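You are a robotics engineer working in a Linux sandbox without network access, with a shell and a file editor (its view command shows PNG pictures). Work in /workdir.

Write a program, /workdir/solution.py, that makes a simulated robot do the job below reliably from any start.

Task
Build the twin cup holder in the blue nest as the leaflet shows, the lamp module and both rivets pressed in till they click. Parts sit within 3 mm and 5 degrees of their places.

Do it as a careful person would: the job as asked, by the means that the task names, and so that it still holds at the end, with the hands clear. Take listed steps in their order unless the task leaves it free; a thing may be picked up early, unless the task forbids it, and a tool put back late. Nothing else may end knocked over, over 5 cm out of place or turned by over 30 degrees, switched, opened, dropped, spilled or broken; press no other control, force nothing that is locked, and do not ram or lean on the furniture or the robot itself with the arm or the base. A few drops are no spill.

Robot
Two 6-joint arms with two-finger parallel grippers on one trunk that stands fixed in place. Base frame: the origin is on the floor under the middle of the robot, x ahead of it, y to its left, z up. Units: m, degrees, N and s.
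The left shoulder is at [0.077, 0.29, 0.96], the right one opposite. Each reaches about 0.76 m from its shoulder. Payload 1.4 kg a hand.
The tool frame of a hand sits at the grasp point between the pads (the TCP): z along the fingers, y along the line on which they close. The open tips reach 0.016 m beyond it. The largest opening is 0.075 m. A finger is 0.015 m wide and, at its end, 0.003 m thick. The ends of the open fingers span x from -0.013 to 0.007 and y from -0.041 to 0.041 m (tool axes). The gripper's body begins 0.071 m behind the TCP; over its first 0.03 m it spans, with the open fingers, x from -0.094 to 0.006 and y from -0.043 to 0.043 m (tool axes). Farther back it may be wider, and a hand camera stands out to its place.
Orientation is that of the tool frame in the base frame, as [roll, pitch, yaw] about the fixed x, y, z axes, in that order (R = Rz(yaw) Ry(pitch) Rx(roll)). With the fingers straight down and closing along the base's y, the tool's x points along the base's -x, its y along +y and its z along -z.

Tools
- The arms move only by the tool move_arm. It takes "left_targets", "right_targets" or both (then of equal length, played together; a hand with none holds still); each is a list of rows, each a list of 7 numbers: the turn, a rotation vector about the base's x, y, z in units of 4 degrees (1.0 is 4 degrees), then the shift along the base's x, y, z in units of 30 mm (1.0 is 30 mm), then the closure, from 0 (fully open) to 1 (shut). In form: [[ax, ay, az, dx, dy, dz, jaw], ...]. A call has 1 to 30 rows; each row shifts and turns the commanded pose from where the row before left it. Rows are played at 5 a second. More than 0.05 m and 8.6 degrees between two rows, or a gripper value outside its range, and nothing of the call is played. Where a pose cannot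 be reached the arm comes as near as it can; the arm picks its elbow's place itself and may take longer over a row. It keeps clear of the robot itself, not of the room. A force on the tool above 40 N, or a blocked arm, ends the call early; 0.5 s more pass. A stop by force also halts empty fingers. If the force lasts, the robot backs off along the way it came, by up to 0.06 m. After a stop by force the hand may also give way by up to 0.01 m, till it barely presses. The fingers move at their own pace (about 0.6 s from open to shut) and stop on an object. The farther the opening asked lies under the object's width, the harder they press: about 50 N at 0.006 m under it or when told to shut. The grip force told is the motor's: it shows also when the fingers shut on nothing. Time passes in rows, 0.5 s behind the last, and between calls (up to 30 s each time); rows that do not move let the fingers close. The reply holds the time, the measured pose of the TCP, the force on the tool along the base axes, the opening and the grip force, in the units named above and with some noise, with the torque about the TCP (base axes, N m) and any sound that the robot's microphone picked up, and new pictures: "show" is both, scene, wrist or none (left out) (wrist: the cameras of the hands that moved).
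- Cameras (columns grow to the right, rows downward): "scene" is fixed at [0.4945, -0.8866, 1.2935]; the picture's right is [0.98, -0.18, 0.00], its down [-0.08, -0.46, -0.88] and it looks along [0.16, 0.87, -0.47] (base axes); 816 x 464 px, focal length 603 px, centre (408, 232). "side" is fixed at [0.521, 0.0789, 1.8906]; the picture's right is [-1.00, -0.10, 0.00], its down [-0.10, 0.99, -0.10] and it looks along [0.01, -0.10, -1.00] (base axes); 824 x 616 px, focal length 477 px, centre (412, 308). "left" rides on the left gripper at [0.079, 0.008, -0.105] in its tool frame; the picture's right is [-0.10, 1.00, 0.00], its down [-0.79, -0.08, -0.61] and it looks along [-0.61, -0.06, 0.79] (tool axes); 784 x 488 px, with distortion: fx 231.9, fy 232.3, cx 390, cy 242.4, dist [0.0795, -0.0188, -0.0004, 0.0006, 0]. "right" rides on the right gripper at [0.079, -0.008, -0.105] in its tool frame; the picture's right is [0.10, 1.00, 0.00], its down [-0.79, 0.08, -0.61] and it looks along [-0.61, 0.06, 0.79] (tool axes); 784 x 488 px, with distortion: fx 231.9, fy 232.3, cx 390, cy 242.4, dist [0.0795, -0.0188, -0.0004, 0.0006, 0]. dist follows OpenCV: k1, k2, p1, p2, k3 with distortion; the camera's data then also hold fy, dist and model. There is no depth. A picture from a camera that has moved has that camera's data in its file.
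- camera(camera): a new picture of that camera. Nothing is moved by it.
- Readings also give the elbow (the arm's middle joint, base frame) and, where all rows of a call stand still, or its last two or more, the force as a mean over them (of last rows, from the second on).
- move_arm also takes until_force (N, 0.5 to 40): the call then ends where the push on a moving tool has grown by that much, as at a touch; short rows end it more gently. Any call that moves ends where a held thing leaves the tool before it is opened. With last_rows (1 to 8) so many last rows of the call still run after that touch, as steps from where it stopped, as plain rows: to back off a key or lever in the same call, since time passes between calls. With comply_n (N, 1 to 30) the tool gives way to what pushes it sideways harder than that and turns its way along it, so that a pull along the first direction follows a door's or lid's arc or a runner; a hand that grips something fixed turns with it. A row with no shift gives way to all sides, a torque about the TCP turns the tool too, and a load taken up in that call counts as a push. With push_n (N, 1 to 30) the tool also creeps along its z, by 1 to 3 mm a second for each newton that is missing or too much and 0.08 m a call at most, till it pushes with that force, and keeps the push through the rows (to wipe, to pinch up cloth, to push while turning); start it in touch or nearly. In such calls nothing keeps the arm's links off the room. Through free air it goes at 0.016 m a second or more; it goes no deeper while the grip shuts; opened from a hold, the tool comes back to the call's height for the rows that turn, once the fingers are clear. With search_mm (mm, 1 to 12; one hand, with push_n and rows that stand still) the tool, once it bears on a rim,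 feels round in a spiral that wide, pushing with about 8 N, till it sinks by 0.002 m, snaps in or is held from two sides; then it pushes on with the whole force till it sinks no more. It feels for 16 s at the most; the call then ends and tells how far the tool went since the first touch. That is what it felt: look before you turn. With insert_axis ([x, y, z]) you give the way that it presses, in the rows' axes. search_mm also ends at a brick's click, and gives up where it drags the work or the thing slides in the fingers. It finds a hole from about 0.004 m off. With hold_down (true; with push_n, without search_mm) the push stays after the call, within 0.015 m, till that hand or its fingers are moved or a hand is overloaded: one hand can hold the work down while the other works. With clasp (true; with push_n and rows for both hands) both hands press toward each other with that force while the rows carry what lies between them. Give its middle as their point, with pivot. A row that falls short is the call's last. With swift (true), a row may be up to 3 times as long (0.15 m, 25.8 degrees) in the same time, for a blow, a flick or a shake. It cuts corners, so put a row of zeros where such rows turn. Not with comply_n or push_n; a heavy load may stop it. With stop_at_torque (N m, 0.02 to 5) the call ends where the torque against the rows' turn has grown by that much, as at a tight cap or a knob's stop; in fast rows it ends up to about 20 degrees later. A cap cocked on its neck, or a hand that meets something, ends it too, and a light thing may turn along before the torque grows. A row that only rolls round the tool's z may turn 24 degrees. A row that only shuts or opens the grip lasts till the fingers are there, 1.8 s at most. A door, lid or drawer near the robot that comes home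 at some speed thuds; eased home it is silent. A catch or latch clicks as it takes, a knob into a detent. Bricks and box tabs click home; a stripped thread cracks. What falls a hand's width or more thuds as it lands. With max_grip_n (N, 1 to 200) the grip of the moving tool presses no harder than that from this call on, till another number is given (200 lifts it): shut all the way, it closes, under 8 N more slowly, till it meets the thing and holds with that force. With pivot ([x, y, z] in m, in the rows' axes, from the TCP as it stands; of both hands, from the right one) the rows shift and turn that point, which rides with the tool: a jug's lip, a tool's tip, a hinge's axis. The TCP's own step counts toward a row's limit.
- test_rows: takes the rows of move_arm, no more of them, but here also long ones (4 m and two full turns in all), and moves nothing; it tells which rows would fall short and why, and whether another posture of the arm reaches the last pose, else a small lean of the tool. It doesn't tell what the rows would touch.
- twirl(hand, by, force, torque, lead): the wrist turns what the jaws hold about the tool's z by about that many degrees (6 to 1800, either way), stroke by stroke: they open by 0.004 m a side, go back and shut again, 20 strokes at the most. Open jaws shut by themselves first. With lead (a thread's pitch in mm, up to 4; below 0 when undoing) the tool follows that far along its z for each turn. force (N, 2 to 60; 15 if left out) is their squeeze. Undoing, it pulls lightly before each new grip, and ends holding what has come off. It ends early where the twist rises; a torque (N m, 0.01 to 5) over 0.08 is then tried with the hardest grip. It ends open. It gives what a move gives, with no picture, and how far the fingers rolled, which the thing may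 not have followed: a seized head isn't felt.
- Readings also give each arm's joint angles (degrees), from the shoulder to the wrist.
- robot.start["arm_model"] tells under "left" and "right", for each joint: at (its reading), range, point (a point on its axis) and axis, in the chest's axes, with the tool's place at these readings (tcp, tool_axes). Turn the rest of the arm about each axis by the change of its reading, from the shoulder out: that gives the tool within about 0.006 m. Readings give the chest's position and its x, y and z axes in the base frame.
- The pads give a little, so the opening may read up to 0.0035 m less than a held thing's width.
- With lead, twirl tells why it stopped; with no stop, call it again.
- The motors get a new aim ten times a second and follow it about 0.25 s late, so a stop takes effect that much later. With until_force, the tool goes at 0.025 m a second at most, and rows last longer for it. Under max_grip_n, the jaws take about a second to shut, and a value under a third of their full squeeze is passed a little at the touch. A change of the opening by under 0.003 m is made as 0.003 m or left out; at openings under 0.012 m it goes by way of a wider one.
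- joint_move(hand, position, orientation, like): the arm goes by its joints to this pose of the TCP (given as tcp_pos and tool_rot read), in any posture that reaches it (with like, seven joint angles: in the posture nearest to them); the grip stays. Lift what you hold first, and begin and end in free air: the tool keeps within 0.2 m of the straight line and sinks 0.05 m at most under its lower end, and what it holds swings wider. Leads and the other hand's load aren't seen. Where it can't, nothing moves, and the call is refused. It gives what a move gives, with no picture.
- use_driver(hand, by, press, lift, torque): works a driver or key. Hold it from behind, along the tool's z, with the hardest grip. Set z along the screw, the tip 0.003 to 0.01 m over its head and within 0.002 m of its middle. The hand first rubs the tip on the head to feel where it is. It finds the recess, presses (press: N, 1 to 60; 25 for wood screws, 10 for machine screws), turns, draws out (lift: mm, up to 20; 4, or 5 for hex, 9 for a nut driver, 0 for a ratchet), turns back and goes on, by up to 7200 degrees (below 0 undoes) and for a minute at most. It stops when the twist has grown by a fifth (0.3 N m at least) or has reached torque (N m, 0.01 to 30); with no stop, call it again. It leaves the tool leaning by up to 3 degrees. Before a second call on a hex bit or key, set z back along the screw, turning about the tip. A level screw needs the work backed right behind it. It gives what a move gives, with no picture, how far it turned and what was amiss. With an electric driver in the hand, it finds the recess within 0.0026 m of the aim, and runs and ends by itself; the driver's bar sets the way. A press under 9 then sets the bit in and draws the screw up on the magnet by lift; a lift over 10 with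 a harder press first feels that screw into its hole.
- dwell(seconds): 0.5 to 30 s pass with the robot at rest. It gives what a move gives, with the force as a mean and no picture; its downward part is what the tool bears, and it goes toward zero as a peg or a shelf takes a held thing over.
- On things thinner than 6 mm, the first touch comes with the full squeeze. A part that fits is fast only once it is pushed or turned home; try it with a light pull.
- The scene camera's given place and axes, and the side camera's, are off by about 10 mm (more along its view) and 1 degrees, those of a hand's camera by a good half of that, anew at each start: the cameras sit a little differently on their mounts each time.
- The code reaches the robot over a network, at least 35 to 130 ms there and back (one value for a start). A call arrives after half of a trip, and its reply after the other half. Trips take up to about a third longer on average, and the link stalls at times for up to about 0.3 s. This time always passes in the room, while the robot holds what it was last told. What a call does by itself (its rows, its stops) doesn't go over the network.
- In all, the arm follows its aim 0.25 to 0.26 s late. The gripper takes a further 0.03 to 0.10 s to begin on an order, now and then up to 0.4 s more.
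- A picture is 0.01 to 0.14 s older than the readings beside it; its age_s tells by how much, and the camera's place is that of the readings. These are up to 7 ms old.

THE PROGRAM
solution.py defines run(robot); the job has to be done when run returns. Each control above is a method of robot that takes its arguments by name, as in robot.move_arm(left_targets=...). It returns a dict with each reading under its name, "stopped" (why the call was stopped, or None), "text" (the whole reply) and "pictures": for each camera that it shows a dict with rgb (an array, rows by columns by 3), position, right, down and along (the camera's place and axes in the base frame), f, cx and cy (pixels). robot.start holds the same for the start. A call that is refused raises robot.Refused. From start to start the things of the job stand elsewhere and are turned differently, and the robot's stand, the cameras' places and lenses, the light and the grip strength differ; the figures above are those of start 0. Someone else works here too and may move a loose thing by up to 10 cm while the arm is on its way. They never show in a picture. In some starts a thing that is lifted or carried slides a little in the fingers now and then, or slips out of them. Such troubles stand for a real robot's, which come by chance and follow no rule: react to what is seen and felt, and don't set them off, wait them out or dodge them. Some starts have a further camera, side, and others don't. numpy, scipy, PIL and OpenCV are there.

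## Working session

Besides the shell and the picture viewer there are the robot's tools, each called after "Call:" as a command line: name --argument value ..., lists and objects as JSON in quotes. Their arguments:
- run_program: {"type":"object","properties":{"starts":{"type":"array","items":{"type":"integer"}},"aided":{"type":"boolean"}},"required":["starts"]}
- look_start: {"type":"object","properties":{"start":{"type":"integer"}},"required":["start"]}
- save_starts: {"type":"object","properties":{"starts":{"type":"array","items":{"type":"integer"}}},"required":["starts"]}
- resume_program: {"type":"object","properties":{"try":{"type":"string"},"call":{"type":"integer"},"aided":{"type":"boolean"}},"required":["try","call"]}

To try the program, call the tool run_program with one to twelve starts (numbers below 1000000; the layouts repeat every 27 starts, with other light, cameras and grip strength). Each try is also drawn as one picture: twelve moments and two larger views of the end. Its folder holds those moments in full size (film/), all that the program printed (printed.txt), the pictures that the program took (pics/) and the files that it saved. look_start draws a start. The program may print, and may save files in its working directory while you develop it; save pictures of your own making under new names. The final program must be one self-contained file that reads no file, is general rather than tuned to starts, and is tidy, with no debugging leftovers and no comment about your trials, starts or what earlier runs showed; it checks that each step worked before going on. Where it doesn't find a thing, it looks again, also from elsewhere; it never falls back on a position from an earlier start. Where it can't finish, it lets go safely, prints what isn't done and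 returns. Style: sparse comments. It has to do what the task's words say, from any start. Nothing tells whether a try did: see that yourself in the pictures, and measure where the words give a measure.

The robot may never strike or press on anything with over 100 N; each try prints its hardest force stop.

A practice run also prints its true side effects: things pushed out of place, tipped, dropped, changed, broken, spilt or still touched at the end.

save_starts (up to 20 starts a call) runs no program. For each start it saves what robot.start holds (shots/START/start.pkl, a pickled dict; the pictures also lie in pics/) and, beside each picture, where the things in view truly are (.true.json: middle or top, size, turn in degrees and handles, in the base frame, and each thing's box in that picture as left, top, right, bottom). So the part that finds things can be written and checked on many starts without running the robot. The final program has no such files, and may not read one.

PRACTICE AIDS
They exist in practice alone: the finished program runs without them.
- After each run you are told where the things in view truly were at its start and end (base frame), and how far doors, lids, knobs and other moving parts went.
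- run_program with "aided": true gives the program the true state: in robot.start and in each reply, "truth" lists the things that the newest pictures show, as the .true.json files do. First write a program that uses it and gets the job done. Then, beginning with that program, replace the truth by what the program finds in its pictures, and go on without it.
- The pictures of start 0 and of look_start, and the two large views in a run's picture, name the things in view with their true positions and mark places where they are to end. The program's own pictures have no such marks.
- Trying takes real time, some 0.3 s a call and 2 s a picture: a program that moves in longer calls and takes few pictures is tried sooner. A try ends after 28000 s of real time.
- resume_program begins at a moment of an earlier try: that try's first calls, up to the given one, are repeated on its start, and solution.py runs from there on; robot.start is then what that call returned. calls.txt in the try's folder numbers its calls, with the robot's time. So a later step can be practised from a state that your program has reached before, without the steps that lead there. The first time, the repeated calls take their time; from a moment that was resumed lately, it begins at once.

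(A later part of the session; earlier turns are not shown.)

```bash
cd /workdir && wc -l src/*.py && cat mk.sh go.sh && ls dev tools runs | head -100
```

```text
  152 src/a_geom.py
  139 src/b_models.py
  313 src/c_vision.py
  212 src/d_arm.py
  212 src/e_cell.py
  108 src/f_plan.py
  463 src/g_job.py
 1599 total
#!/bin/sh
# mk.sh [dev file]: builds solution.py
cd /workdir
if [ -n "$1" ]; then cat src/*.py dev/harness.py dev/$1.py > solution.py; else cat src/*.py > solution.py; fi
python3 -m py_compile solution.py
#!/bin/sh
# go.sh RUN CALL UPTO : builds the dev solution that resumes from that run's checkpoint (RUN '-' = from the start)
cd /workdir
./mk.sh ${4:-t4}
if [ "$1" = "-" ]; then echo "FROM=None;UPTO=$3" >> solution.py; else f=$(ls /workdir/runs/$1*/ck/$(printf %03d $2)_*); echo "FROM='$f';UPTO=$3" >> solution.py; echo $f; fi
dev:
G.pkl
ba1.pkl
base0.py
base1.py
base2.py
ex1.py
ex2.py
ex3.py
ex4.py
ex5.py
ex6.py
harness.py
kin.py
pmodels.py
t1.py
t2.py
t3.py
t4.py
t5.py
t6.py
t7.py
views.json

runs:
003_start0
004_start11
005_start11
006_start0
007_start0
007_start1
007_start2
008_start0
009_start0
009_start11
009_start2
009_start26
010_start2
011_start2
012_start2
013_start2
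014_start2
015_start2
016_start2
017_start2
018_start2
019_start2
020_start2
021_start11
021_start3
021_start4
021_start5
021_start6
021_start7
021_start8
021_start9
022_start11
022_start12
022_start13
022_start14
022_start3
022_start4
022_start7
022_start8
023_start15
023_start16
023_start17
023_start18
023_start19
023_start20
023_start21
023_start22
023_start23
023_start24
024_start11
024_start16
024_start17
024_start20
024_start21
024_start23
024_start24
024_start7
025_start23
025_start7
026_start16
026_start23
026_start24
026_start7
027_start23
027_start7

tools:
b2.py
bench.py
cam.py
dv.py
ed.py
fit1.py
fit2.py
fit3.py
```

```bash
cd /workdir && cat src/a_geom.py src/b_models.py
```

```text
"""Builds the twin cup holder: parts are found by fitting their shapes to the hand cameras' pictures."""
import cv2
import numpy as np
from scipy.spatial import ConvexHull
from scipy.spatial.transform import Rotation

MM = 1e-3
DEG = np.pi / 180


def pose(p=(0, 0, 0), turn=(0, 0, 0)):
    """4x4 pose from a place and a rotation vector in radians."""
    T = np.eye(4)
    T[:3, :3] = Rotation.from_rotvec(turn).as_matrix()
    T[:3, 3] = p
    return T


def place(x=0.0, y=0.0, z=0.0, yaw=0.0):
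    """Upright pose from millimetres and degrees."""
    return pose(np.array([x, y, z]) * MM, (0, 0, yaw * DEG))


def inv(T):
    out = np.eye(4)
    out[:3, :3] = T[:3, :3].T
    out[:3, 3] = -T[:3, :3].T @ T[:3, 3]
    return out


def raised(T, height):
    return place(z=height) @ T


def apply(T, points):
    return np.asarray(points) @ T[:3, :3].T + T[:3, 3]


def turn_of(R):
    return Rotation.from_matrix(R[:3, :3]).as_rotvec()


def twist(T):
    return np.r_[T[:3, 3], turn_of(T)]


def yaw_of(T):
    return np.arctan2(T[1, 0], T[0, 0]) / DEG


def lean_of(T):
    return np.arccos(np.clip(T[2, 2], -1, 1)) / DEG


def adjoint(T):
    R = T[:3, :3]
    return np.block([[R, np.cross(T[:3, 3], R.T).T], [np.zeros((3, 3)), R]])


def norm(v):
    return np.linalg.norm(v, axis=-1)


def unit(v):
    return v / np.maximum(norm(v), 1e-12)[..., None]


def spread(shift, turn):
    """Covariance of a pose from standard deviations in millimetres and degrees."""
    return np.diag(np.r_[np.broadcast_to(shift, 3) * MM, np.broadcast_to(turn, 3) * DEG] ** 2)


class Mesh:
    """Coloured triangles of a part, entered in millimetres."""

    def __init__(self):
        self.V, self.F, self.colour, self.at = np.zeros((0, 3)), [], [], np.eye(4)

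    def add(self, points, faces, colour):
        self.F += [[i + len(self.V) for i in f] for f in faces]
        self.colour += [colour] * len(faces)
        self.V = np.vstack([self.V, apply(self.at, np.asarray(points, float) * MM)])

    def hull(self, points, colour):
        points = np.asarray(points, float)
        hull = ConvexHull(points)
        a, b, c = points[hull.simplices].transpose(1, 0, 2)
        flipped = (np.cross(b - a, c - a) * hull.equations[:, :3]).sum(1) < 0
        self.add(points, [f[::-1] if k else f for f, k in zip(hull.simplices, flipped)], colour)

    def block(self, levels, colour):
        """Convex solid through rectangles (x0, x1, y0, y1, z)."""
        self.hull([(x, y, z) for x0, x1, y0, y1, z in levels for x in (x0, x1) for y in (y0, y1)], colour)

    def box(self, x0, x1, y0, y1, z0, z1, colour):
        self.block([(x0, x1, y0, y1, z0), (x0, x1, y0, y1, z1)], colour)

    def loft(self, rings, colour, closed=True):
        """Skin over counter-clockwise rings, listed up the outside and down the inside."""
        m, n = len(rings), len(rings[0])
        faces = []
        for k in range(m):
            for i in range(n if closed else n - 1):
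                a, b, c, d = k * n + i, k * n + (i + 1) % n, (k + 1) % m * n + (i + 1) % n, (k + 1) % m * n + i
                faces += [(a, b, c), (a, c, d)]
        if not closed:
            for k in range(1, m - 1):
                faces += [(0, k * n, k * n + n), (n - 1, k * n + 2 * n - 1, k * n + n - 1)]
        self.add(np.vstack(rings), faces, colour)

    def lathe(self, profile, colour, x=0.0, y=0.0, n=20, arc=None):
        a = np.arange(n) * 2 * np.pi / n if arc is None else np.linspace(arc[0], arc[1], n) * DEG
        self.loft([np.c_[x + r * np.cos(a), y + r * np.sin(a), np.full(n, z)] for r, z in profile],
                  colour, arc is None)

    def done(self):
        """Finds the face normals, and the edges with the normals on either side."""
        F, colour = np.array(self.F), np.array(self.colour, float)
        a, b, c = self.V[F].transpose(1, 0, 2)
        N = np.cross(b - a, c - a)
        keep = norm(N) > 1e-11
        self.F, self.colour, self.N = F[keep], colour[keep], unit(N[keep])
        sides = {}
        for k, f in enumerate(self.F):
            for i in range(3):
                sides.setdefault((min(f[i - 1], f[i]), max(f[i - 1], f[i])), []).append(k)
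        edges = np.array([(*e, *ks) for e, ks in sides.items() if len(ks) == 2])
        bend = (self.N[edges[:, 2]] * self.N[edges[:, 3]]).sum(1)
        self.edges, self.sharp = edges[bend < 0.9999], bend[bend < 0.9999] < 0.88
        return self


class Node:
    """A frame that rides on its parent and may have a shape."""

    def __init__(self, name, parent=None, local=None, mesh=None):
        self.name, self.parent, self.mesh = name, parent, mesh
        self.local = np.eye(4) if local is None else local

    @property
    def T(self):
        return self.local if self.parent is None else self.parent.T @ self.local

    def lineage(self):
        return [self] + ([] if self.parent is None else self.parent.lineage())

    def pose_in(self, other):
        return inv(other.T) @ self.T

    def hang_on(self, parent):
        self.local = self.T if parent is None else self.pose_in(parent)
        self.parent = parent


# Shapes in millimetres: x points away from the robot, y along the holder, z up from the face a part rests on.
TABLE_Z = 0.74
TRAY_TOP, TRAY_FRONT, TRAY_BACK, TRAY_SIDE = 22, -252, 64, 130
NEST_X, NEST_Y, NEST_TOP, RECESS_R, RECESS_Z = 62, 125, 18, 43.1, 8
WELL_Y, WELL_R, WALL_R, FLOOR_Z, RIM_Z = 56, 39.1, 42.65, 4, 57.8
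POCKET_R, POCKET_Z, POCKET_ANGLES = 48.4, 24, (90, 210, 330)
BOSS_X, POST_Z, PLATE_THICK = 38, 68, 8

WOOD, WALL, TRAY, BLUE = (185, 150, 112), (100, 90, 80), (118, 124, 113), (45, 85, 160)
BLACK, GREY, WHITE, RUBBER = (40, 40, 41), (148, 143, 141), (222, 215, 210), (94, 91, 90)
ORANGE, GREEN, STEEL, BEIGE = (175, 68, 34), (64, 134, 76), (64, 60, 56), (200, 180, 140)


def rounded(x0, x1, y0, y1, r):
    a = np.linspace(0, 90, 5) * DEG
    corners = ((x1 - r, y1 - r), (x0 + r, y1 - r), (x0 + r, y0 + r), (x1 - r, y0 + r))
    return [(x + r * np.cos(b), y + r * np.sin(b)) for k, (x, y) in enumerate(corners) for b in a + k * np.pi / 2]


def twin_slab(half_x, half_y, corner, levels, hole, colour):
    """Slab with a hole of the given (radius, z) profile at each well."""
    a = np.linspace(0, 90, 7) * DEG
    side = [(half_x, y) for y in np.linspace(0, half_y - corner, 8)[:-1]]
    side += list(zip(half_x - corner + corner * np.cos(a), half_y - corner + corner * np.sin(a)))
    edge = np.array([(x, 0) for x in np.linspace(-half_x, half_x, 12)[1:-1]] + side
                    + [(x, half_y) for x in np.linspace(half_x - corner, corner - half_x, 8)[1:-1]]
                    + [(-x, y) for x, y in side[::-1]])
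    b = np.arctan2(-WELL_Y, edge[0, 0]) + np.arange(len(edge)) * 2 * np.pi / len(edge)
    mesh = Mesh()
    for yaw in (0, 180):
        mesh.at = place(yaw=yaw)
        mesh.loft([np.c_[edge, np.full(len(b), z)] for z in levels]
                  + [np.c_[r * np.cos(b), WELL_Y + r * np.sin(b), np.full(len(b), z)] for r, z in hole], colour)
    return mesh


def tray_mesh(plate_rails):
    mesh = Mesh()
    mesh.hull([(x, y, z) for x, y in rounded(TRAY_FRONT, TRAY_BACK, -TRAY_SIDE, TRAY_SIDE, 6)
               for z in (-TRAY_TOP, 0)], TRAY)
    for y in (-42, -6):
        mesh.box(-176, -92, y - 2.6, y + 2.6, 0, 7, TRAY)
    for y in (-105.3, 0, 105.3) if plate_rails else ():
        mesh.box(-50, 50, y - 3.6, y + 3.6, 0, 7, TRAY)
    return mesh.done()


def nest_mesh():
    hole = [(RECESS_R + 1.5, NEST_TOP), (RECESS_R, NEST_TOP - 1.5), (RECESS_R, RECESS_Z), (0, RECESS_Z), (0, 2)]
    return twin_slab(NEST_X, NEST_Y, 0.01, (2, NEST_TOP), hole, BLUE).done()


def housing_mesh():
    mesh = Mesh()
    for yaw in (0, 180):
        for angle in POCKET_ANGLES:
            mesh.at = place(yaw=yaw) @ place(y=WELL_Y, yaw=angle)
            mesh.lathe([(WALL_R, 30), (WALL_R, RIM_Z), (WELL_R, RIM_Z), (WELL_R, 30)], BLACK, n=11, arc=(9.5, 110.5))
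            mesh.box(54.1, 56.9, -13.4, 13.4, POCKET_Z - 2, RIM_Z, BLACK)
            mesh.box(WELL_R + 1, 56.9, -13.4, 13.4, POCKET_Z - 2, POCKET_Z, BLACK)
            for s in (-1, 1):
                mesh.box(WELL_R - 0.5, 56.9, s * 10.6, s * 13.4, POCKET_Z - 2, RIM_Z, BLACK)
        mesh.at = place(yaw=yaw)
        mesh.lathe([(0, 0), (WALL_R, 0), (WALL_R, 30), (WELL_R, 30), (WELL_R, FLOOR_Z), (0, FLOOR_Z)],
                   BLACK, y=WELL_Y, n=36)
        mesh.box(9.35, 47, -13.9, 13.9, 40, RIM_Z, BLACK)
        mesh.box(-9.35, 9.35, 5.33, 13.9, 40, RIM_Z, BLACK)
        mesh.lathe([(6.85, RIM_Z), (6.85, POST_Z), (3.2, POST_Z), (3.2, RIM_Z)], BLACK, x=BOSS_X, n=14)
        for x in (-43, 43):
            mesh.lathe([(0, 30), (4.9, 30), (4.9, POST_Z), (0, POST_Z)], BLACK, x=x, y=97.1, n=12)
            mesh.hull([(x * t + s * np.sign(x), WELL_Y + 41.1 * t - s, z) for t in (0.7, 0.95) for s in (-1.1, 1.1)
                       for z in (30, 55.6)], BLACK)
        mesh.lathe([(0, POST_Z), (2.4, POST_Z), (2.4, 71.5), (1.2, 73), (0, 73)], BLACK, x=-43, y=97.1, n=10)
    mesh.box(-9.35, 9.35, -5.33, 5.33, 40, 45, BLACK)
    return mesh.done()


def mat_mesh(squash=1.0):
    mesh = Mesh()
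    mesh.at = np.diag([1, squash, 1, 1])
    mesh.lathe([(0, 0), (37.5, 0), (37.5, 4.1), (0, 4.1)], RUBBER, n=48)
    mesh.box(20.3, 24.7, -7.5, 7.5, 4.1, 23.4, RUBBER)
    return mesh.done()


def finger_mesh():
    mesh = Mesh()
    mesh.block([(-3.5, 3.5, -8.4, 8.4, 0), (-5, 5, -10, 10, 1.6), (-5, 5, -10, 10, 42.5), (-3.5, 3.5, -8.4, 8.4, 44.1)],
               GREY)
    nose = ((5, 10.3), (17.2, 16.2), (17.2, 21.1), (9.3, 31.9), (5, 31.9))
    mesh.hull([(-x, y, z) for y in (-5.5, 5.5) for x, z in nose], ORANGE)
    return mesh.done()


def lamp_mesh():
    mesh = Mesh()
    mesh.box(-13.85, 13.85, -8.8, 8.8, 0, 9.4, GREEN)
    mesh.block([(-7.5, 7.5, -3.5, 3.5, -12), (-8.8, 8.8, -4.8, 4.8, -10.5), (-8.8, 8.8, -4.8, 4.8, 0)], BEIGE)
    return mesh.done()


def ring_mesh():
    mesh = Mesh()
    mesh.lathe([(42.65, 0), (42.65, 8.8), (39, 8.8), (39, 0)], WHITE, n=48)
    return mesh.done()


def plate_mesh():
    hole = [(40.6, PLATE_THICK), (39.5, PLATE_THICK - 1.1), (39.5, 0)]
    mesh = twin_slab(61, 119, 20.4, (0, PLATE_THICK), hole, WHITE)
    for x in (-BOSS_X, BOSS_X):
        mesh.lathe([(0, PLATE_THICK), (4.6, PLATE_THICK), (4.6, PLATE_THICK + 0.05), (0, PLATE_THICK + 0.05)],
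                   STEEL, x=x, n=14)
    return mesh.done()


def rivet_mesh():
    mesh = Mesh()
    mesh.lathe([(0, -18), (1.8, -18), (3, -16), (3, 0), (6.9, 0), (8, 1.1), (8, 9.1), (6.9, 10.2), (0, 10.2)], BLACK)
    return mesh.done()


def jaw_mesh(side):
    """One finger of a gripper in tool axes, its pad at y = 0."""
    sections = ((-60, -66, 3.5, 26.4), (-48.7, -56.8, 3.16, 23.2), (-33.7, -43, 2.29, 16.95), (-17.7, -29.5, 1.27, 10),
                (-5.7, -23.8, 0.56, 6.38), (4.3, -14.6, 0.05, 4.85), (16, -4.6, 0.1, 2.75))
    rings = [np.array([(back, inner, z), (6.4, inner, z), (6.4, outer, z), (back, inner + 1, z)])[::side] * [1, side, 1]
             for z, back, inner, outer in sections]
    mesh = Mesh()
    mesh.loft([np.tile(rings[0].mean(0), (4, 1))] + rings + [np.tile(rings[-1].mean(0), (4, 1))], STEEL)
    return mesh.done()


def palm_mesh():
    mesh = Mesh()
    mesh.box(-94, 9, -66, 66, -190, -50, STEEL)
    return mesh.done()
```

```bash
cd /workdir && cat src/g_job.py
```

```text
def level(T, height):
    return place(*T[:2, 3] / MM, height / MM, yaw_of(T))


def towards(T, goal, shift, turn):
    """The pose that lies at most so many millimetres and degrees from T on the way to the goal."""
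    way, angle = (goal[:3, 3] - T[:3, 3]) / MM, yaw_of(inv(T) @ goal)
    way *= min(1, shift / max(norm(way), 1e-6))
    return place(*way) @ T @ place(yaw=np.clip(angle, -turn, turn))


def astray(part, T):
    """How far (mm) the part's corners lie sideways from where they would be at the pose T."""
    return norm((apply(part.T, part.mesh.V) - apply(T, part.mesh.V))[:, :2]).max() / MM


def height_over(part, T):
    return (inv(T) @ part.T)[2, 3] / MM


def nearest_turn(part, T):
    """The pose T, turned by the part's symmetry to match the part best."""
    return min((T @ turn for turn in KINDS[part.name].turns), key=lambda to: abs(yaw_of(inv(to) @ part.T)))


def sits_at(part, T):
    off, slack = inv(nearest_turn(part, T)) @ part.T, KINDS[part.name].slack
    turned = part.name == "mat" and abs(yaw_of(off)) > 4
    return norm(off[:2, 3]) < 2 * slack * MM and off[2, 3] < slack * MM and lean_of(off) < 2 * slack and not turned


def stands_in(part, T):
    """Whether the part has entered its seat, home or not."""
    return astray(part, nearest_turn(part, T)) < 6 and height_over(part, T) < KINDS[part.name].caught


class Handling(Cell):
    """Finding, taking and letting go."""

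    def park(self, hand):
        goal = tool_pose((330, hand.side * 380, 980), 0, 10)
        if norm((goal - hand.tool.T)[:3, 3]) > 40 * MM:
            hand.travel(goal)

    def make_way(self, hand):
        for other in self.hands:
            if other is not hand:
                self.park(other)
        self.anchor(hand)

    def withdraw(self, hand):
        """Takes the hand straight up from whatever it was doing."""
        if hand.held is None and hand.closure > 0.99:
            hand.open_to(hand.gap + 8)
            hand.pause(2)
        hand.rise(max(15, (CLEAR_Z + hand.hang() - hand.tool.T[2, 3]) / MM))
        self.play(touching=True)

    def overlook(self, hand, T, k):
        """A picture of a place from the k-th viewpoint."""
        x, y, _ = T[:3, 3] / MM
        back, aside, up = ((30, 0, 930), (80, 70, 950), (90, -60, 990), (0, 40, 990))[k]
        point = np.array([np.clip(x - back, 290, 470), hand.side * max(hand.side * y + aside, 20), up])
        views = [tool_pose(point - [shy, 0, 0], np.arctan2(y - point[1], 250) / DEG, tilt)
                 for shy in (0, 30, 60) for tilt in (12, 22, 32)]
        self.make_way(hand)
        if hand.held is None:
            hand.open_to(75)
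        hand.travel(views[np.minimum(hand.room(views), 15).argmax()])
        hand.pause(2)
        return self.picture(hand)

    def seek_nest(self, hand):
        for k in range(4):
            view = self.overlook(hand, self.nest.T, k)
            self.fit_scene(hand, view, [body for tray in self.trays.values() for body in self.around(tray)])
            if self.find_nest(view):
                say('nest at', tw(self.nest.T))
                return
        raise GiveUp("the nest was not found again")

    def seek(self, hand, part, seat):
        """Looks for a part in its seat, at its last known place and wherever near it may have come to rest."""
        part.hang_on(min([self.nest, *self.trays.values()],
                         key=lambda base: norm(apply(base.T, base.mesh.V.mean(0)) - part.T[:3, 3])))
        last, others = part.T, [body for body in self.scenery() if body is not part]
        turn = (30, 6) if len(KINDS[part.name].turns) <= 2 else (0, 1)
        trials = Relief(others).resting(part.mesh, level(last, TABLE_Z) @ grid(x=(120, 4), y=(120, 4), yaw=turn))
        for k in range(4):
            part.local = place(z=-500)
            try:
                view = self.overlook(hand, last, k)
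                self.fit_scene(hand, view, others)
            finally:
                part.local = inv(part.parent.T) @ last
            state, guesses = self.belief.state(), [inv(part.parent.T) @ nearest_turn(part, seat), part.local]
            part.local = inv(part.parent.T) @ trials[len(trials) // 2]
            guesses += self.belief.sweep(view, [part], part, inv(part.T) @ trials, 3, 5)
            count, share = self.belief.likeliest(view, part, guesses, spread((5, 5, 3), (3, 3, 6)), WIDE).agreement(part)
            say('NOTE seek', part.name, count, share, tw(inv(last) @ part.T), 'ERR', err(part, self.nest))
            if share > 0.5 and all(norm((part.T - other.T)[:3, 3]) > 12 * MM for other in self.parts(part.name)
                                   if other is not part):
                return
            self.belief.restore(state)
        raise GiveUp(f"a {part.name} was not found again")

    def hover(self, hand, thing, hold, heights):
        """Brings the tool down to each height over its pose `hold` on the thing, watching the thing."""
        hand.travel(raised(thing.T @ hold, heights[0] + 22))
        for height in heights + heights[-1:] * 3:
            hand.settle(raised(thing.T @ hold, height))
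            outline = self.look(hand, thing)
            if outline.agreement(thing)[1] < 0.5 and thing is not self.nest:
                outline = self.belief.likeliest(outline.view, thing, [thing.local], spread((3, 3, 1), (1, 1, 3)))
            count, share = outline.agreement(*self.around(thing))
            if share < 0.35 and count > 10:
                raise Lost(thing)
            miss = norm((hand.tool.T - raised(thing.T @ hold, heights[-1]))[:3, 3]) / MM
            say('fetch miss', miss, hand.lead)
            if miss < 2:
                return
        if miss > 6:
            raise Blocked()

    def fetch(self, hand, part, grip, tilt):
        """Lowers the open fingers round a part and grips it."""
        hold, over = grip_pose(grip, tilt), part.mesh.V[:, 2].max() / MM - grip[2] + 4
        self.make_way(hand)
        hand.open_to(grip[4] + KINDS[part.name].play)
        self.hover(hand, part, hold, (over + 32, over))
        hand.plunge(part.T @ hold)
        self.play(touching=True)
        say('at part', tw(inv(part.T @ hold) @ hand.tool.T))
        for _ in range(2):
            if (hand.tool.T - part.T @ hold)[2, 3] > 2.5 * MM:
                hand.top_up(part.T @ hold)
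                self.play(touching=True)
                say('topped', tw(inv(part.T @ hold) @ hand.tool.T))
        if (hand.tool.T - part.T @ hold)[2, 3] > 4.5 * MM:
            raise Blocked()
        hand.open_to(0)
        hand.pause(2)
        self.play(touching=True)
        say('gap', hand.gap)
        if abs(hand.gap + 0.7 - grip[4]) > min(3, grip[4] / 2):
            raise Lost(part)
        hand.grip.local, ideal = pose(PAD), inv(hold @ pose(PAD))
        off = twist(part.pose_in(hand.grip) @ inv(ideal)) * [1, 0, 1, 0, 1, 0]
        hand.take(part, pose(off[:3], off[3:]) @ ideal)
        self.belief.reset(part, spread(0, 0))
        self.belief.reset(hand.grip, spread((1, 0.5, 1), (0.7, 2, 0.7)))

    def let_go(self, hand, parent, play=7):
        part = hand.release(parent)
        self.belief.reset(part, spread(1.5, 2))
        hand.bear(hand.q, np.zeros(3))
        hand.pause()
        hand.open_to(hand.gap + play + 1 + 2 * (part.name in ("mat", "plate")))
        hand.pause(2)
        self.play(touching=True)
        hand.rise(45)


class Fitting(Handling):
    """Putting parts into their seats."""

    def shake(self, hand, goal):
        """Bears lightly down on the held part while circling, so that it finds its way in."""
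        q = hand.solve([goal], hand.q)[0][0]
        hand.bear(q, np.array([0, 0, -4]))
        for angle in np.arange(12) * 60 * DEG:
            hand.bear(q, np.array([1.2 * np.cos(angle), 1.2 * np.sin(angle), -4]), 1)
        hand.bear(q, np.array([0, 0, -3]), 1)
        self.play(touching=True)

    def lower(self, hand, parent, seat, nudge):
        """Lines the held part up over its seat and puts it in; tells whether it went in."""
        part, kind = hand.held, KINDS[hand.held.name]

        def over(height):
            return raised(parent.T @ seat @ nudge, height) @ hand.tool.pose_in(part)

        hand.settle(over(kind.entry + 32))
        self.look(hand, parent)
        for k in range(7):
            hand.settle(over(kind.entry + 5))
            self.look(hand, parent)
            say('place miss', astray(part, parent.T @ seat @ nudge).round(2), tw(inv(parent.T @ seat) @ part.T), hand.lead, 'grip', tw(inv(pose(PAD)) @ hand.grip.local), 'ERR', err(part, parent))
            if astray(part, parent.T @ seat @ nudge) < 0.9 + 0.15 * k:
                break
        if astray(part, parent.T @ seat @ nudge) > 4:
            return False
        hand.plunge(over(-1))
        self.play(touching=True)
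        say('plunged', tw(inv(parent.T @ seat) @ part.T))
        if height_over(part, parent.T @ seat) > 1.5 and part.name not in ("ring", "plate"):
            self.shake(hand, over(height_over(part, parent.T @ seat) - 2))
            say('shaken', tw(inv(parent.T @ seat) @ part.T))
        self.look(hand, parent)
        say('seen', tw(inv(parent.T @ seat) @ part.T), 'ERR', err(part, parent))
        return stands_in(part, parent.T @ seat)

    def insert(self, hand, parent, seat):
        """Carries the held part to a seat and tries it there, a little aside if need be; tells whether it went in."""
        hand.rise(30)
        hand.travel(raised(parent.T @ seat, KINDS[hand.held.name].entry + 54) @ hand.tool.pose_in(hand.held))
        for x, y in ((0, 0), (0, 0), (-1.3, 0), (1.3, 0), (0, 1.3), (0, -1.3)):
            if self.lower(hand, parent, seat, place(x, y)):
                return True
            hand.rise(25)
        return False

    def put_back(self, hand):
        """Sets the held part down where it was taken from."""
        part, (parent, local) = hand.held, hand.picked_at
        say('NOTE put back', part.name)
        if not self.insert(hand, parent, local):
            hand.settle(raised(parent.T @ local, KINDS[part.name].entry + 5) @ hand.tool.pose_in(part))
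            self.play(touching=True)
            hand.plunge(parent.T @ local @ hand.tool.pose_in(part))
            self.play(touching=True)
        self.let_go(hand, parent)

    def press(self, hand, goal, forces):
        """Presses straight down, harder and harder, till there is a click."""
        q, clicks = hand.solve([goal], hand.q)[0][0], self.clicks
        for force in forces:
            hand.bear(q, np.array([0, 0, -force]))
            stopped = self.play(touching=True)["stopped"]
            say('press', force, hand.force, hand.last - hand.q, tw(inv(goal) @ hand.tool.T))
            if stopped or self.clicks > clicks:
                break
        hand.bear(hand.q, np.array([0, 0, -1]))
        self.play(touching=True)

    def tamp(self, hand, part, seat):
        """Presses a part that stands in its hole home with the shut fingertips."""
        top = part.mesh.V[:, 2].max() / MM
        holds = [inv(part.T) @ pose(part.T[:3, 3]) @ grip_pose((2, 0, top, 0, 0), tilt) for tilt in TILTS]
        hold = holds[np.minimum(hand.room([part.T @ hold for hold in holds]), 10).argmax()]
        say('NOTE tamp', part.name)
        hand.open_to(0)
        self.hover(hand, part, hold, (20, 4))
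        hand.plunge(part.T @ hold)
        self.press(hand, nearest_turn(part, seat) @ hold, FORCES if part.name in SNAPPING else FORCES[:2])
        self.belief.reset(part, spread(1.5, 2))
        hand.rise(45)

    def inspect(self, hand, part, seat):
        """Sees where a part that was let go has come to rest."""
        outline = self.look(hand, part.parent)
        if outline.agreement(part)[1] < 0.6 or not sits_at(part, seat):
            guesses = [inv(part.parent.T) @ nearest_turn(part, seat), part.local]
            outline = self.belief.likeliest(outline.view, part, guesses, spread(1, 1.5))
        count, share = outline.agreement(part)
        say('RESULT', part.name, tw(inv(seat) @ part.T), count, share)
        if share < 0.35 and count > 15:
            raise Lost(part)

    def deliver(self, hand, parent, seat, clicks):
        """Takes the held part to its seat and leaves it there, or else where it came from."""
        part = hand.held
        if not self.insert(hand, parent, seat):
            self.put_back(hand)
            return
        if part.name in SNAPPING and self.clicks == clicks:
            self.press(hand, parent.T @ seat @ hand.tool.pose_in(part), FORCES)
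            self.look(hand, parent)
        self.let_go(hand, parent)
        self.inspect(hand, part, parent.T @ seat)

    def choose(self, owner, parts, seat):
        """The hand and part that suit a seat best, with the grip, the tilt and the turns at both ends."""
        relief, options = Relief(self.scenery()), []
        for hand in sorted(self.hands, key=lambda hand: hand is not owner):
            for part in parts:
                if not options or min(option[0] for option in options) > 8:
                    options.append((*choose_grip(hand, part, seat, relief), hand, part))
        cost, *choice = min(options, key=lambda option: option[0])
        say('INSTALL', parts[0].name, choice[4].name, cost, choice[0], choice[1], yaw_of(choice[2]), yaw_of(choice[3]))
        if cost > 50:
            raise GiveUp(f"a {parts[0].name} lies where it cannot be taken")
        return choice

    def install(self, hand, parts, parent, seat):
        """Fits one of these like parts, going on till it is seen in its seat or has clicked; returns it."""
        name, part, clicks, trouble, tamps = parts[0].name, None, self.clicks, None, 0
        for _ in range(24):
            try:
                if trouble is not None:
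                    self.recover(hand, trouble, part, parent.T @ seat)
                    trouble = None
                if hand.held is not None:
                    self.deliver(hand, parent, seat, clicks)
                elif part and (self.clicks > clicks if name in SNAPPING else sits_at(part, parent.T @ seat)):
                    part.hang_on(parent)
                    return part
                elif part and name in TAMPED and stands_in(part, parent.T @ seat):
                    if tamps == 3:
                        break
                    tamps += 1
                    self.tamp(hand, part, parent.T @ seat)
                    self.inspect(hand, part, parent.T @ seat)
                else:
                    grip, tilt, turn, twirl, hand, part = self.choose(hand, [part] if part else parts, parent.T @ seat)
                    part.local, seat = part.local @ turn, seat @ twirl
                    self.fetch(hand, part, grip, tilt)
            except (Lost, Blocked) as error:
                say('LOST' if error.args else 'BLOCKED', *[thing.name for thing in error.args])
                trouble = trouble if isinstance(trouble, Lost) and isinstance(error, Blocked) else error
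        raise GiveUp(f"a {name} could not be fitted")

    def recover(self, hand, trouble, part, seat):
        """Gets the hands clear and looks for whatever went missing."""
        for each in self.hands if isinstance(trouble, Blocked) else [hand]:
            self.withdraw(each)
        if isinstance(trouble, Blocked):
            self.anchor(hand)
        elif trouble.args[0] is part:
            self.seek(hand, part, seat)
        else:
            self.seek_nest(hand)


class Job(Fitting):
    def __init__(self, robot):
        super().__init__(robot)
        self.housing, self.home, self.fitted = self.parts("housing")[0], None, []

    def drag(self, hand, goal):
        """Slides the gripped nest along the table."""
        hold, force = hand.tool.pose_in(self.nest), 11
        heading = unit((goal - self.nest.T)[:3, 3])
        for _ in range(20):
            here = level(self.nest.T, TABLE_Z)
            way = (goal - here)[:3, 3]
            say('slide', tw(here), force, hand.last - hand.q, tw(inv(here @ hold) @ hand.tool.T), hand.force)
            if way @ heading < 8 * MM:
                break
            target = towards(here, goal, 35, abs(yaw_of(inv(here) @ goal)) * 45 * MM / norm(way)) @ hold
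            hand.bear(hand.solve([target], hand.q)[0][0], force * (unit(way) + [0, 0, 0.55]), 5)
            if self.play(touching=True)["stopped"]:
                break
            force = np.clip(force + 0.1 * (target - hand.tool.T)[:3, 3] @ unit(way) / MM, 5, 20)

    def haul(self, hand, hold, goal, push, lifts):
        """Moves the nest with fingertips that only bear on it, adjusting the push along and up as it goes."""
        start, aim, lift = self.nest.T, 0, np.clip(0, *lifts)
        way, turn = (goal - start)[:3, 3] / MM, abs(yaw_of(inv(start) @ goal))
        for _ in range(30):
            target = towards(start, goal, aim, turn * aim / norm(way)) @ hold
            hand.bear(hand.solve([target], hand.q)[0][0], push * unit(way) + [0, 0, lift], 4)
            stopped = self.play(touching=True)["stopped"]
            short = (target - hand.tool.T)[:3, 3] / MM
            done = min(aim, norm(way)) - short @ unit(way)
            self.nest.local = towards(start, goal, max(done, 0), turn * max(done, 0) / norm(way))
            say('haul', done, push, lift, short, hand.force)
            if stopped or done > norm(way) - 8 or short[2] < -6 or push == 14 and short @ unit(way) > 12:
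                return
            push, lift = np.clip(push + 0.12 * (short @ unit(way) - 3), 2, 14), np.clip(lift + 0.3 * short[2], *lifts)
            aim = done + 15

    def hook_nest(self):
        """Pulls a nest that stands too far to be gripped nearer, by the rim of a recess."""
        relief, options, tilts = Relief(self.scenery()), [], np.arange(43, 55.1, 1.5)
        for hand in self.hands:
            for side in (1, -1):
                recess = self.nest.T @ place(y=side * WELL_Y)
                x, y, _ = (inv(recess) @ hand.links[0])[:3, 3]
                near = place(y=side * WELL_Y, yaw=np.arctan2(-y, -x) / DEG)
                holds = [near @ grip_pose((15 - RECESS_R, 0, RECESS_Z + 1.5, 0, 0), tilt) for tilt in tilts]
                costs = awkwardness(hand, self.nest.T @ holds, 40, relief, 0) + side * yaw_of(self.nest.T) / 10
                options.append((costs.min(), holds[costs.argmin()], hand))
        cost, hold, hand = min(options, key=lambda option: option[0])
        say('NOTE hook', hand.name, [o[0] for o in options], tw(hold))
        if cost > 75:
            raise GiveUp("the nest stands out of reach")
        try:
            self.make_way(hand)
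            hand.open_to(0)
            self.hover(hand, self.nest, hold, (40, 13))
            hand.plunge(self.nest.T @ hold)
            self.play(touching=True)
            self.haul(hand, hold, place(-65) @ self.nest.T, 3, (-5, -5))
            hand.bear(hand.q, np.zeros(3))
            self.play(touching=True)
        except (Lost, Blocked):
            say('LOST hook')
        self.withdraw(hand)
        self.seek_nest(hand)

    def draw_nest(self):
        """Draws the nest to the table's front, where the hands can work on it from above."""
        corners = [apply(self.trays[h].T, np.array([TRAY_FRONT, -h.side * TRAY_SIDE, 0]) * MM) for h in self.hands]
        x, y, _ = np.mean(corners, 0) / MM
        goal, self.home = place(max(440, x + 25), y, TABLE_Z / MM), level(self.nest.T, TABLE_Z)
        for _ in range(10):
            off = inv(goal) @ self.nest.T
            if off[0, 3] < 20 * MM and abs(off[1, 3]) < 30 * MM and abs(yaw_of(off)) < 8:
                break
            relief = Relief(self.scenery())
            options = [(*choose_grip(hand, self.nest, goal, relief)[:3], hand) for hand in self.hands]
            cost, grip, tilt, hand = min(options, key=lambda option: option[0])
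            say('nest', hand.name, cost, grip, tilt, tw(goal))
            if cost > 50 and off[0, 3] < 60 * MM:
                break
            if cost > 50:
                self.hook_nest()
                continue
            try:
                self.fetch(hand, self.nest, grip, tilt)
                # As it slides, the nest turns square to the jaws.
                self.nest.local = self.nest.local @ place(yaw=grip[3])
                self.drag(hand, goal)
                self.let_go(hand, None, 18)
            except (Lost, Blocked) as error:
                say('LOST' if error.args else 'BLOCKED', 'nest')
                self.withdraw(hand)
            self.seek_nest(hand)
        if self.nest.T[0, 3] > goal[0, 3] + 60 * MM:
            raise GiveUp("the nest could not be brought within reach")

    def return_nest(self):
        """Pushes the nest back to where it stood, with the open fingertips on its front face."""
        hold = grip_pose((-NEST_X - 7, 0, 5.5, 0, 0), 50)
        for _ in range(6):
            if self.home is None or (self.home - self.nest.T)[0, 3] < 25 * MM:
                break
            hand = max(self.hands, key=lambda hand: hand.room([self.nest.T @ hold, self.home @ hold]).min())
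            try:
                self.make_way(hand)
                hand.open_to(75)
                self.hover(hand, self.nest, place(-15) @ hold, (115, 50, 8))
                hand.plunge(self.nest.T @ place(-15) @ hold)
                self.play(touching=True)
                say('down', tw(inv(self.nest.T) @ hand.tool.T @ inv(hold)))
                hand.glide((self.nest.T @ place(3) @ hold - hand.tool.T)[:3, 3] / MM)
                self.play(touching=True)
                say('contact', tw(inv(self.nest.T) @ hand.tool.T @ inv(hold)), hand.force)
                self.haul(hand, hold, self.home, 6, (-4, 6))
                hand.bear(hand.solve([self.nest.T @ place(-25, 0, 8) @ hold], hand.q)[0][0], np.zeros(3), 4)
                hand.slide(self.nest.T @ place(-45, 0, 100) @ hold)
                self.play(touching=True)
            except (Lost, Blocked) as error:
                say('LOST' if error.args else 'BLOCKED', 'nest')
                self.withdraw(hand)
            self.seek_nest(hand)

    def steps(self):
        """The leaflet's order of work."""
        left, right = self.hands
        steps = [(left, "housing", self.nest, place(z=RECESS_Z))]
        for name in ("mat", "finger", "lamp", "ring", "plate", "rivet"):
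            for hand in [right] if name in ("lamp", "plate") else self.hands:
                steps += [(hand, name, self.housing, seat) for seat in seats(hand.side)[name]]
        return steps

    def step(self, hand, name, parent, seat):
        parts = [part for part in dict.fromkeys(self.kits[hand] + self.parts(name))
                 if part.name == name and part not in self.fitted]
        self.fitted.append(self.install(hand, parts, parent, seat))
```

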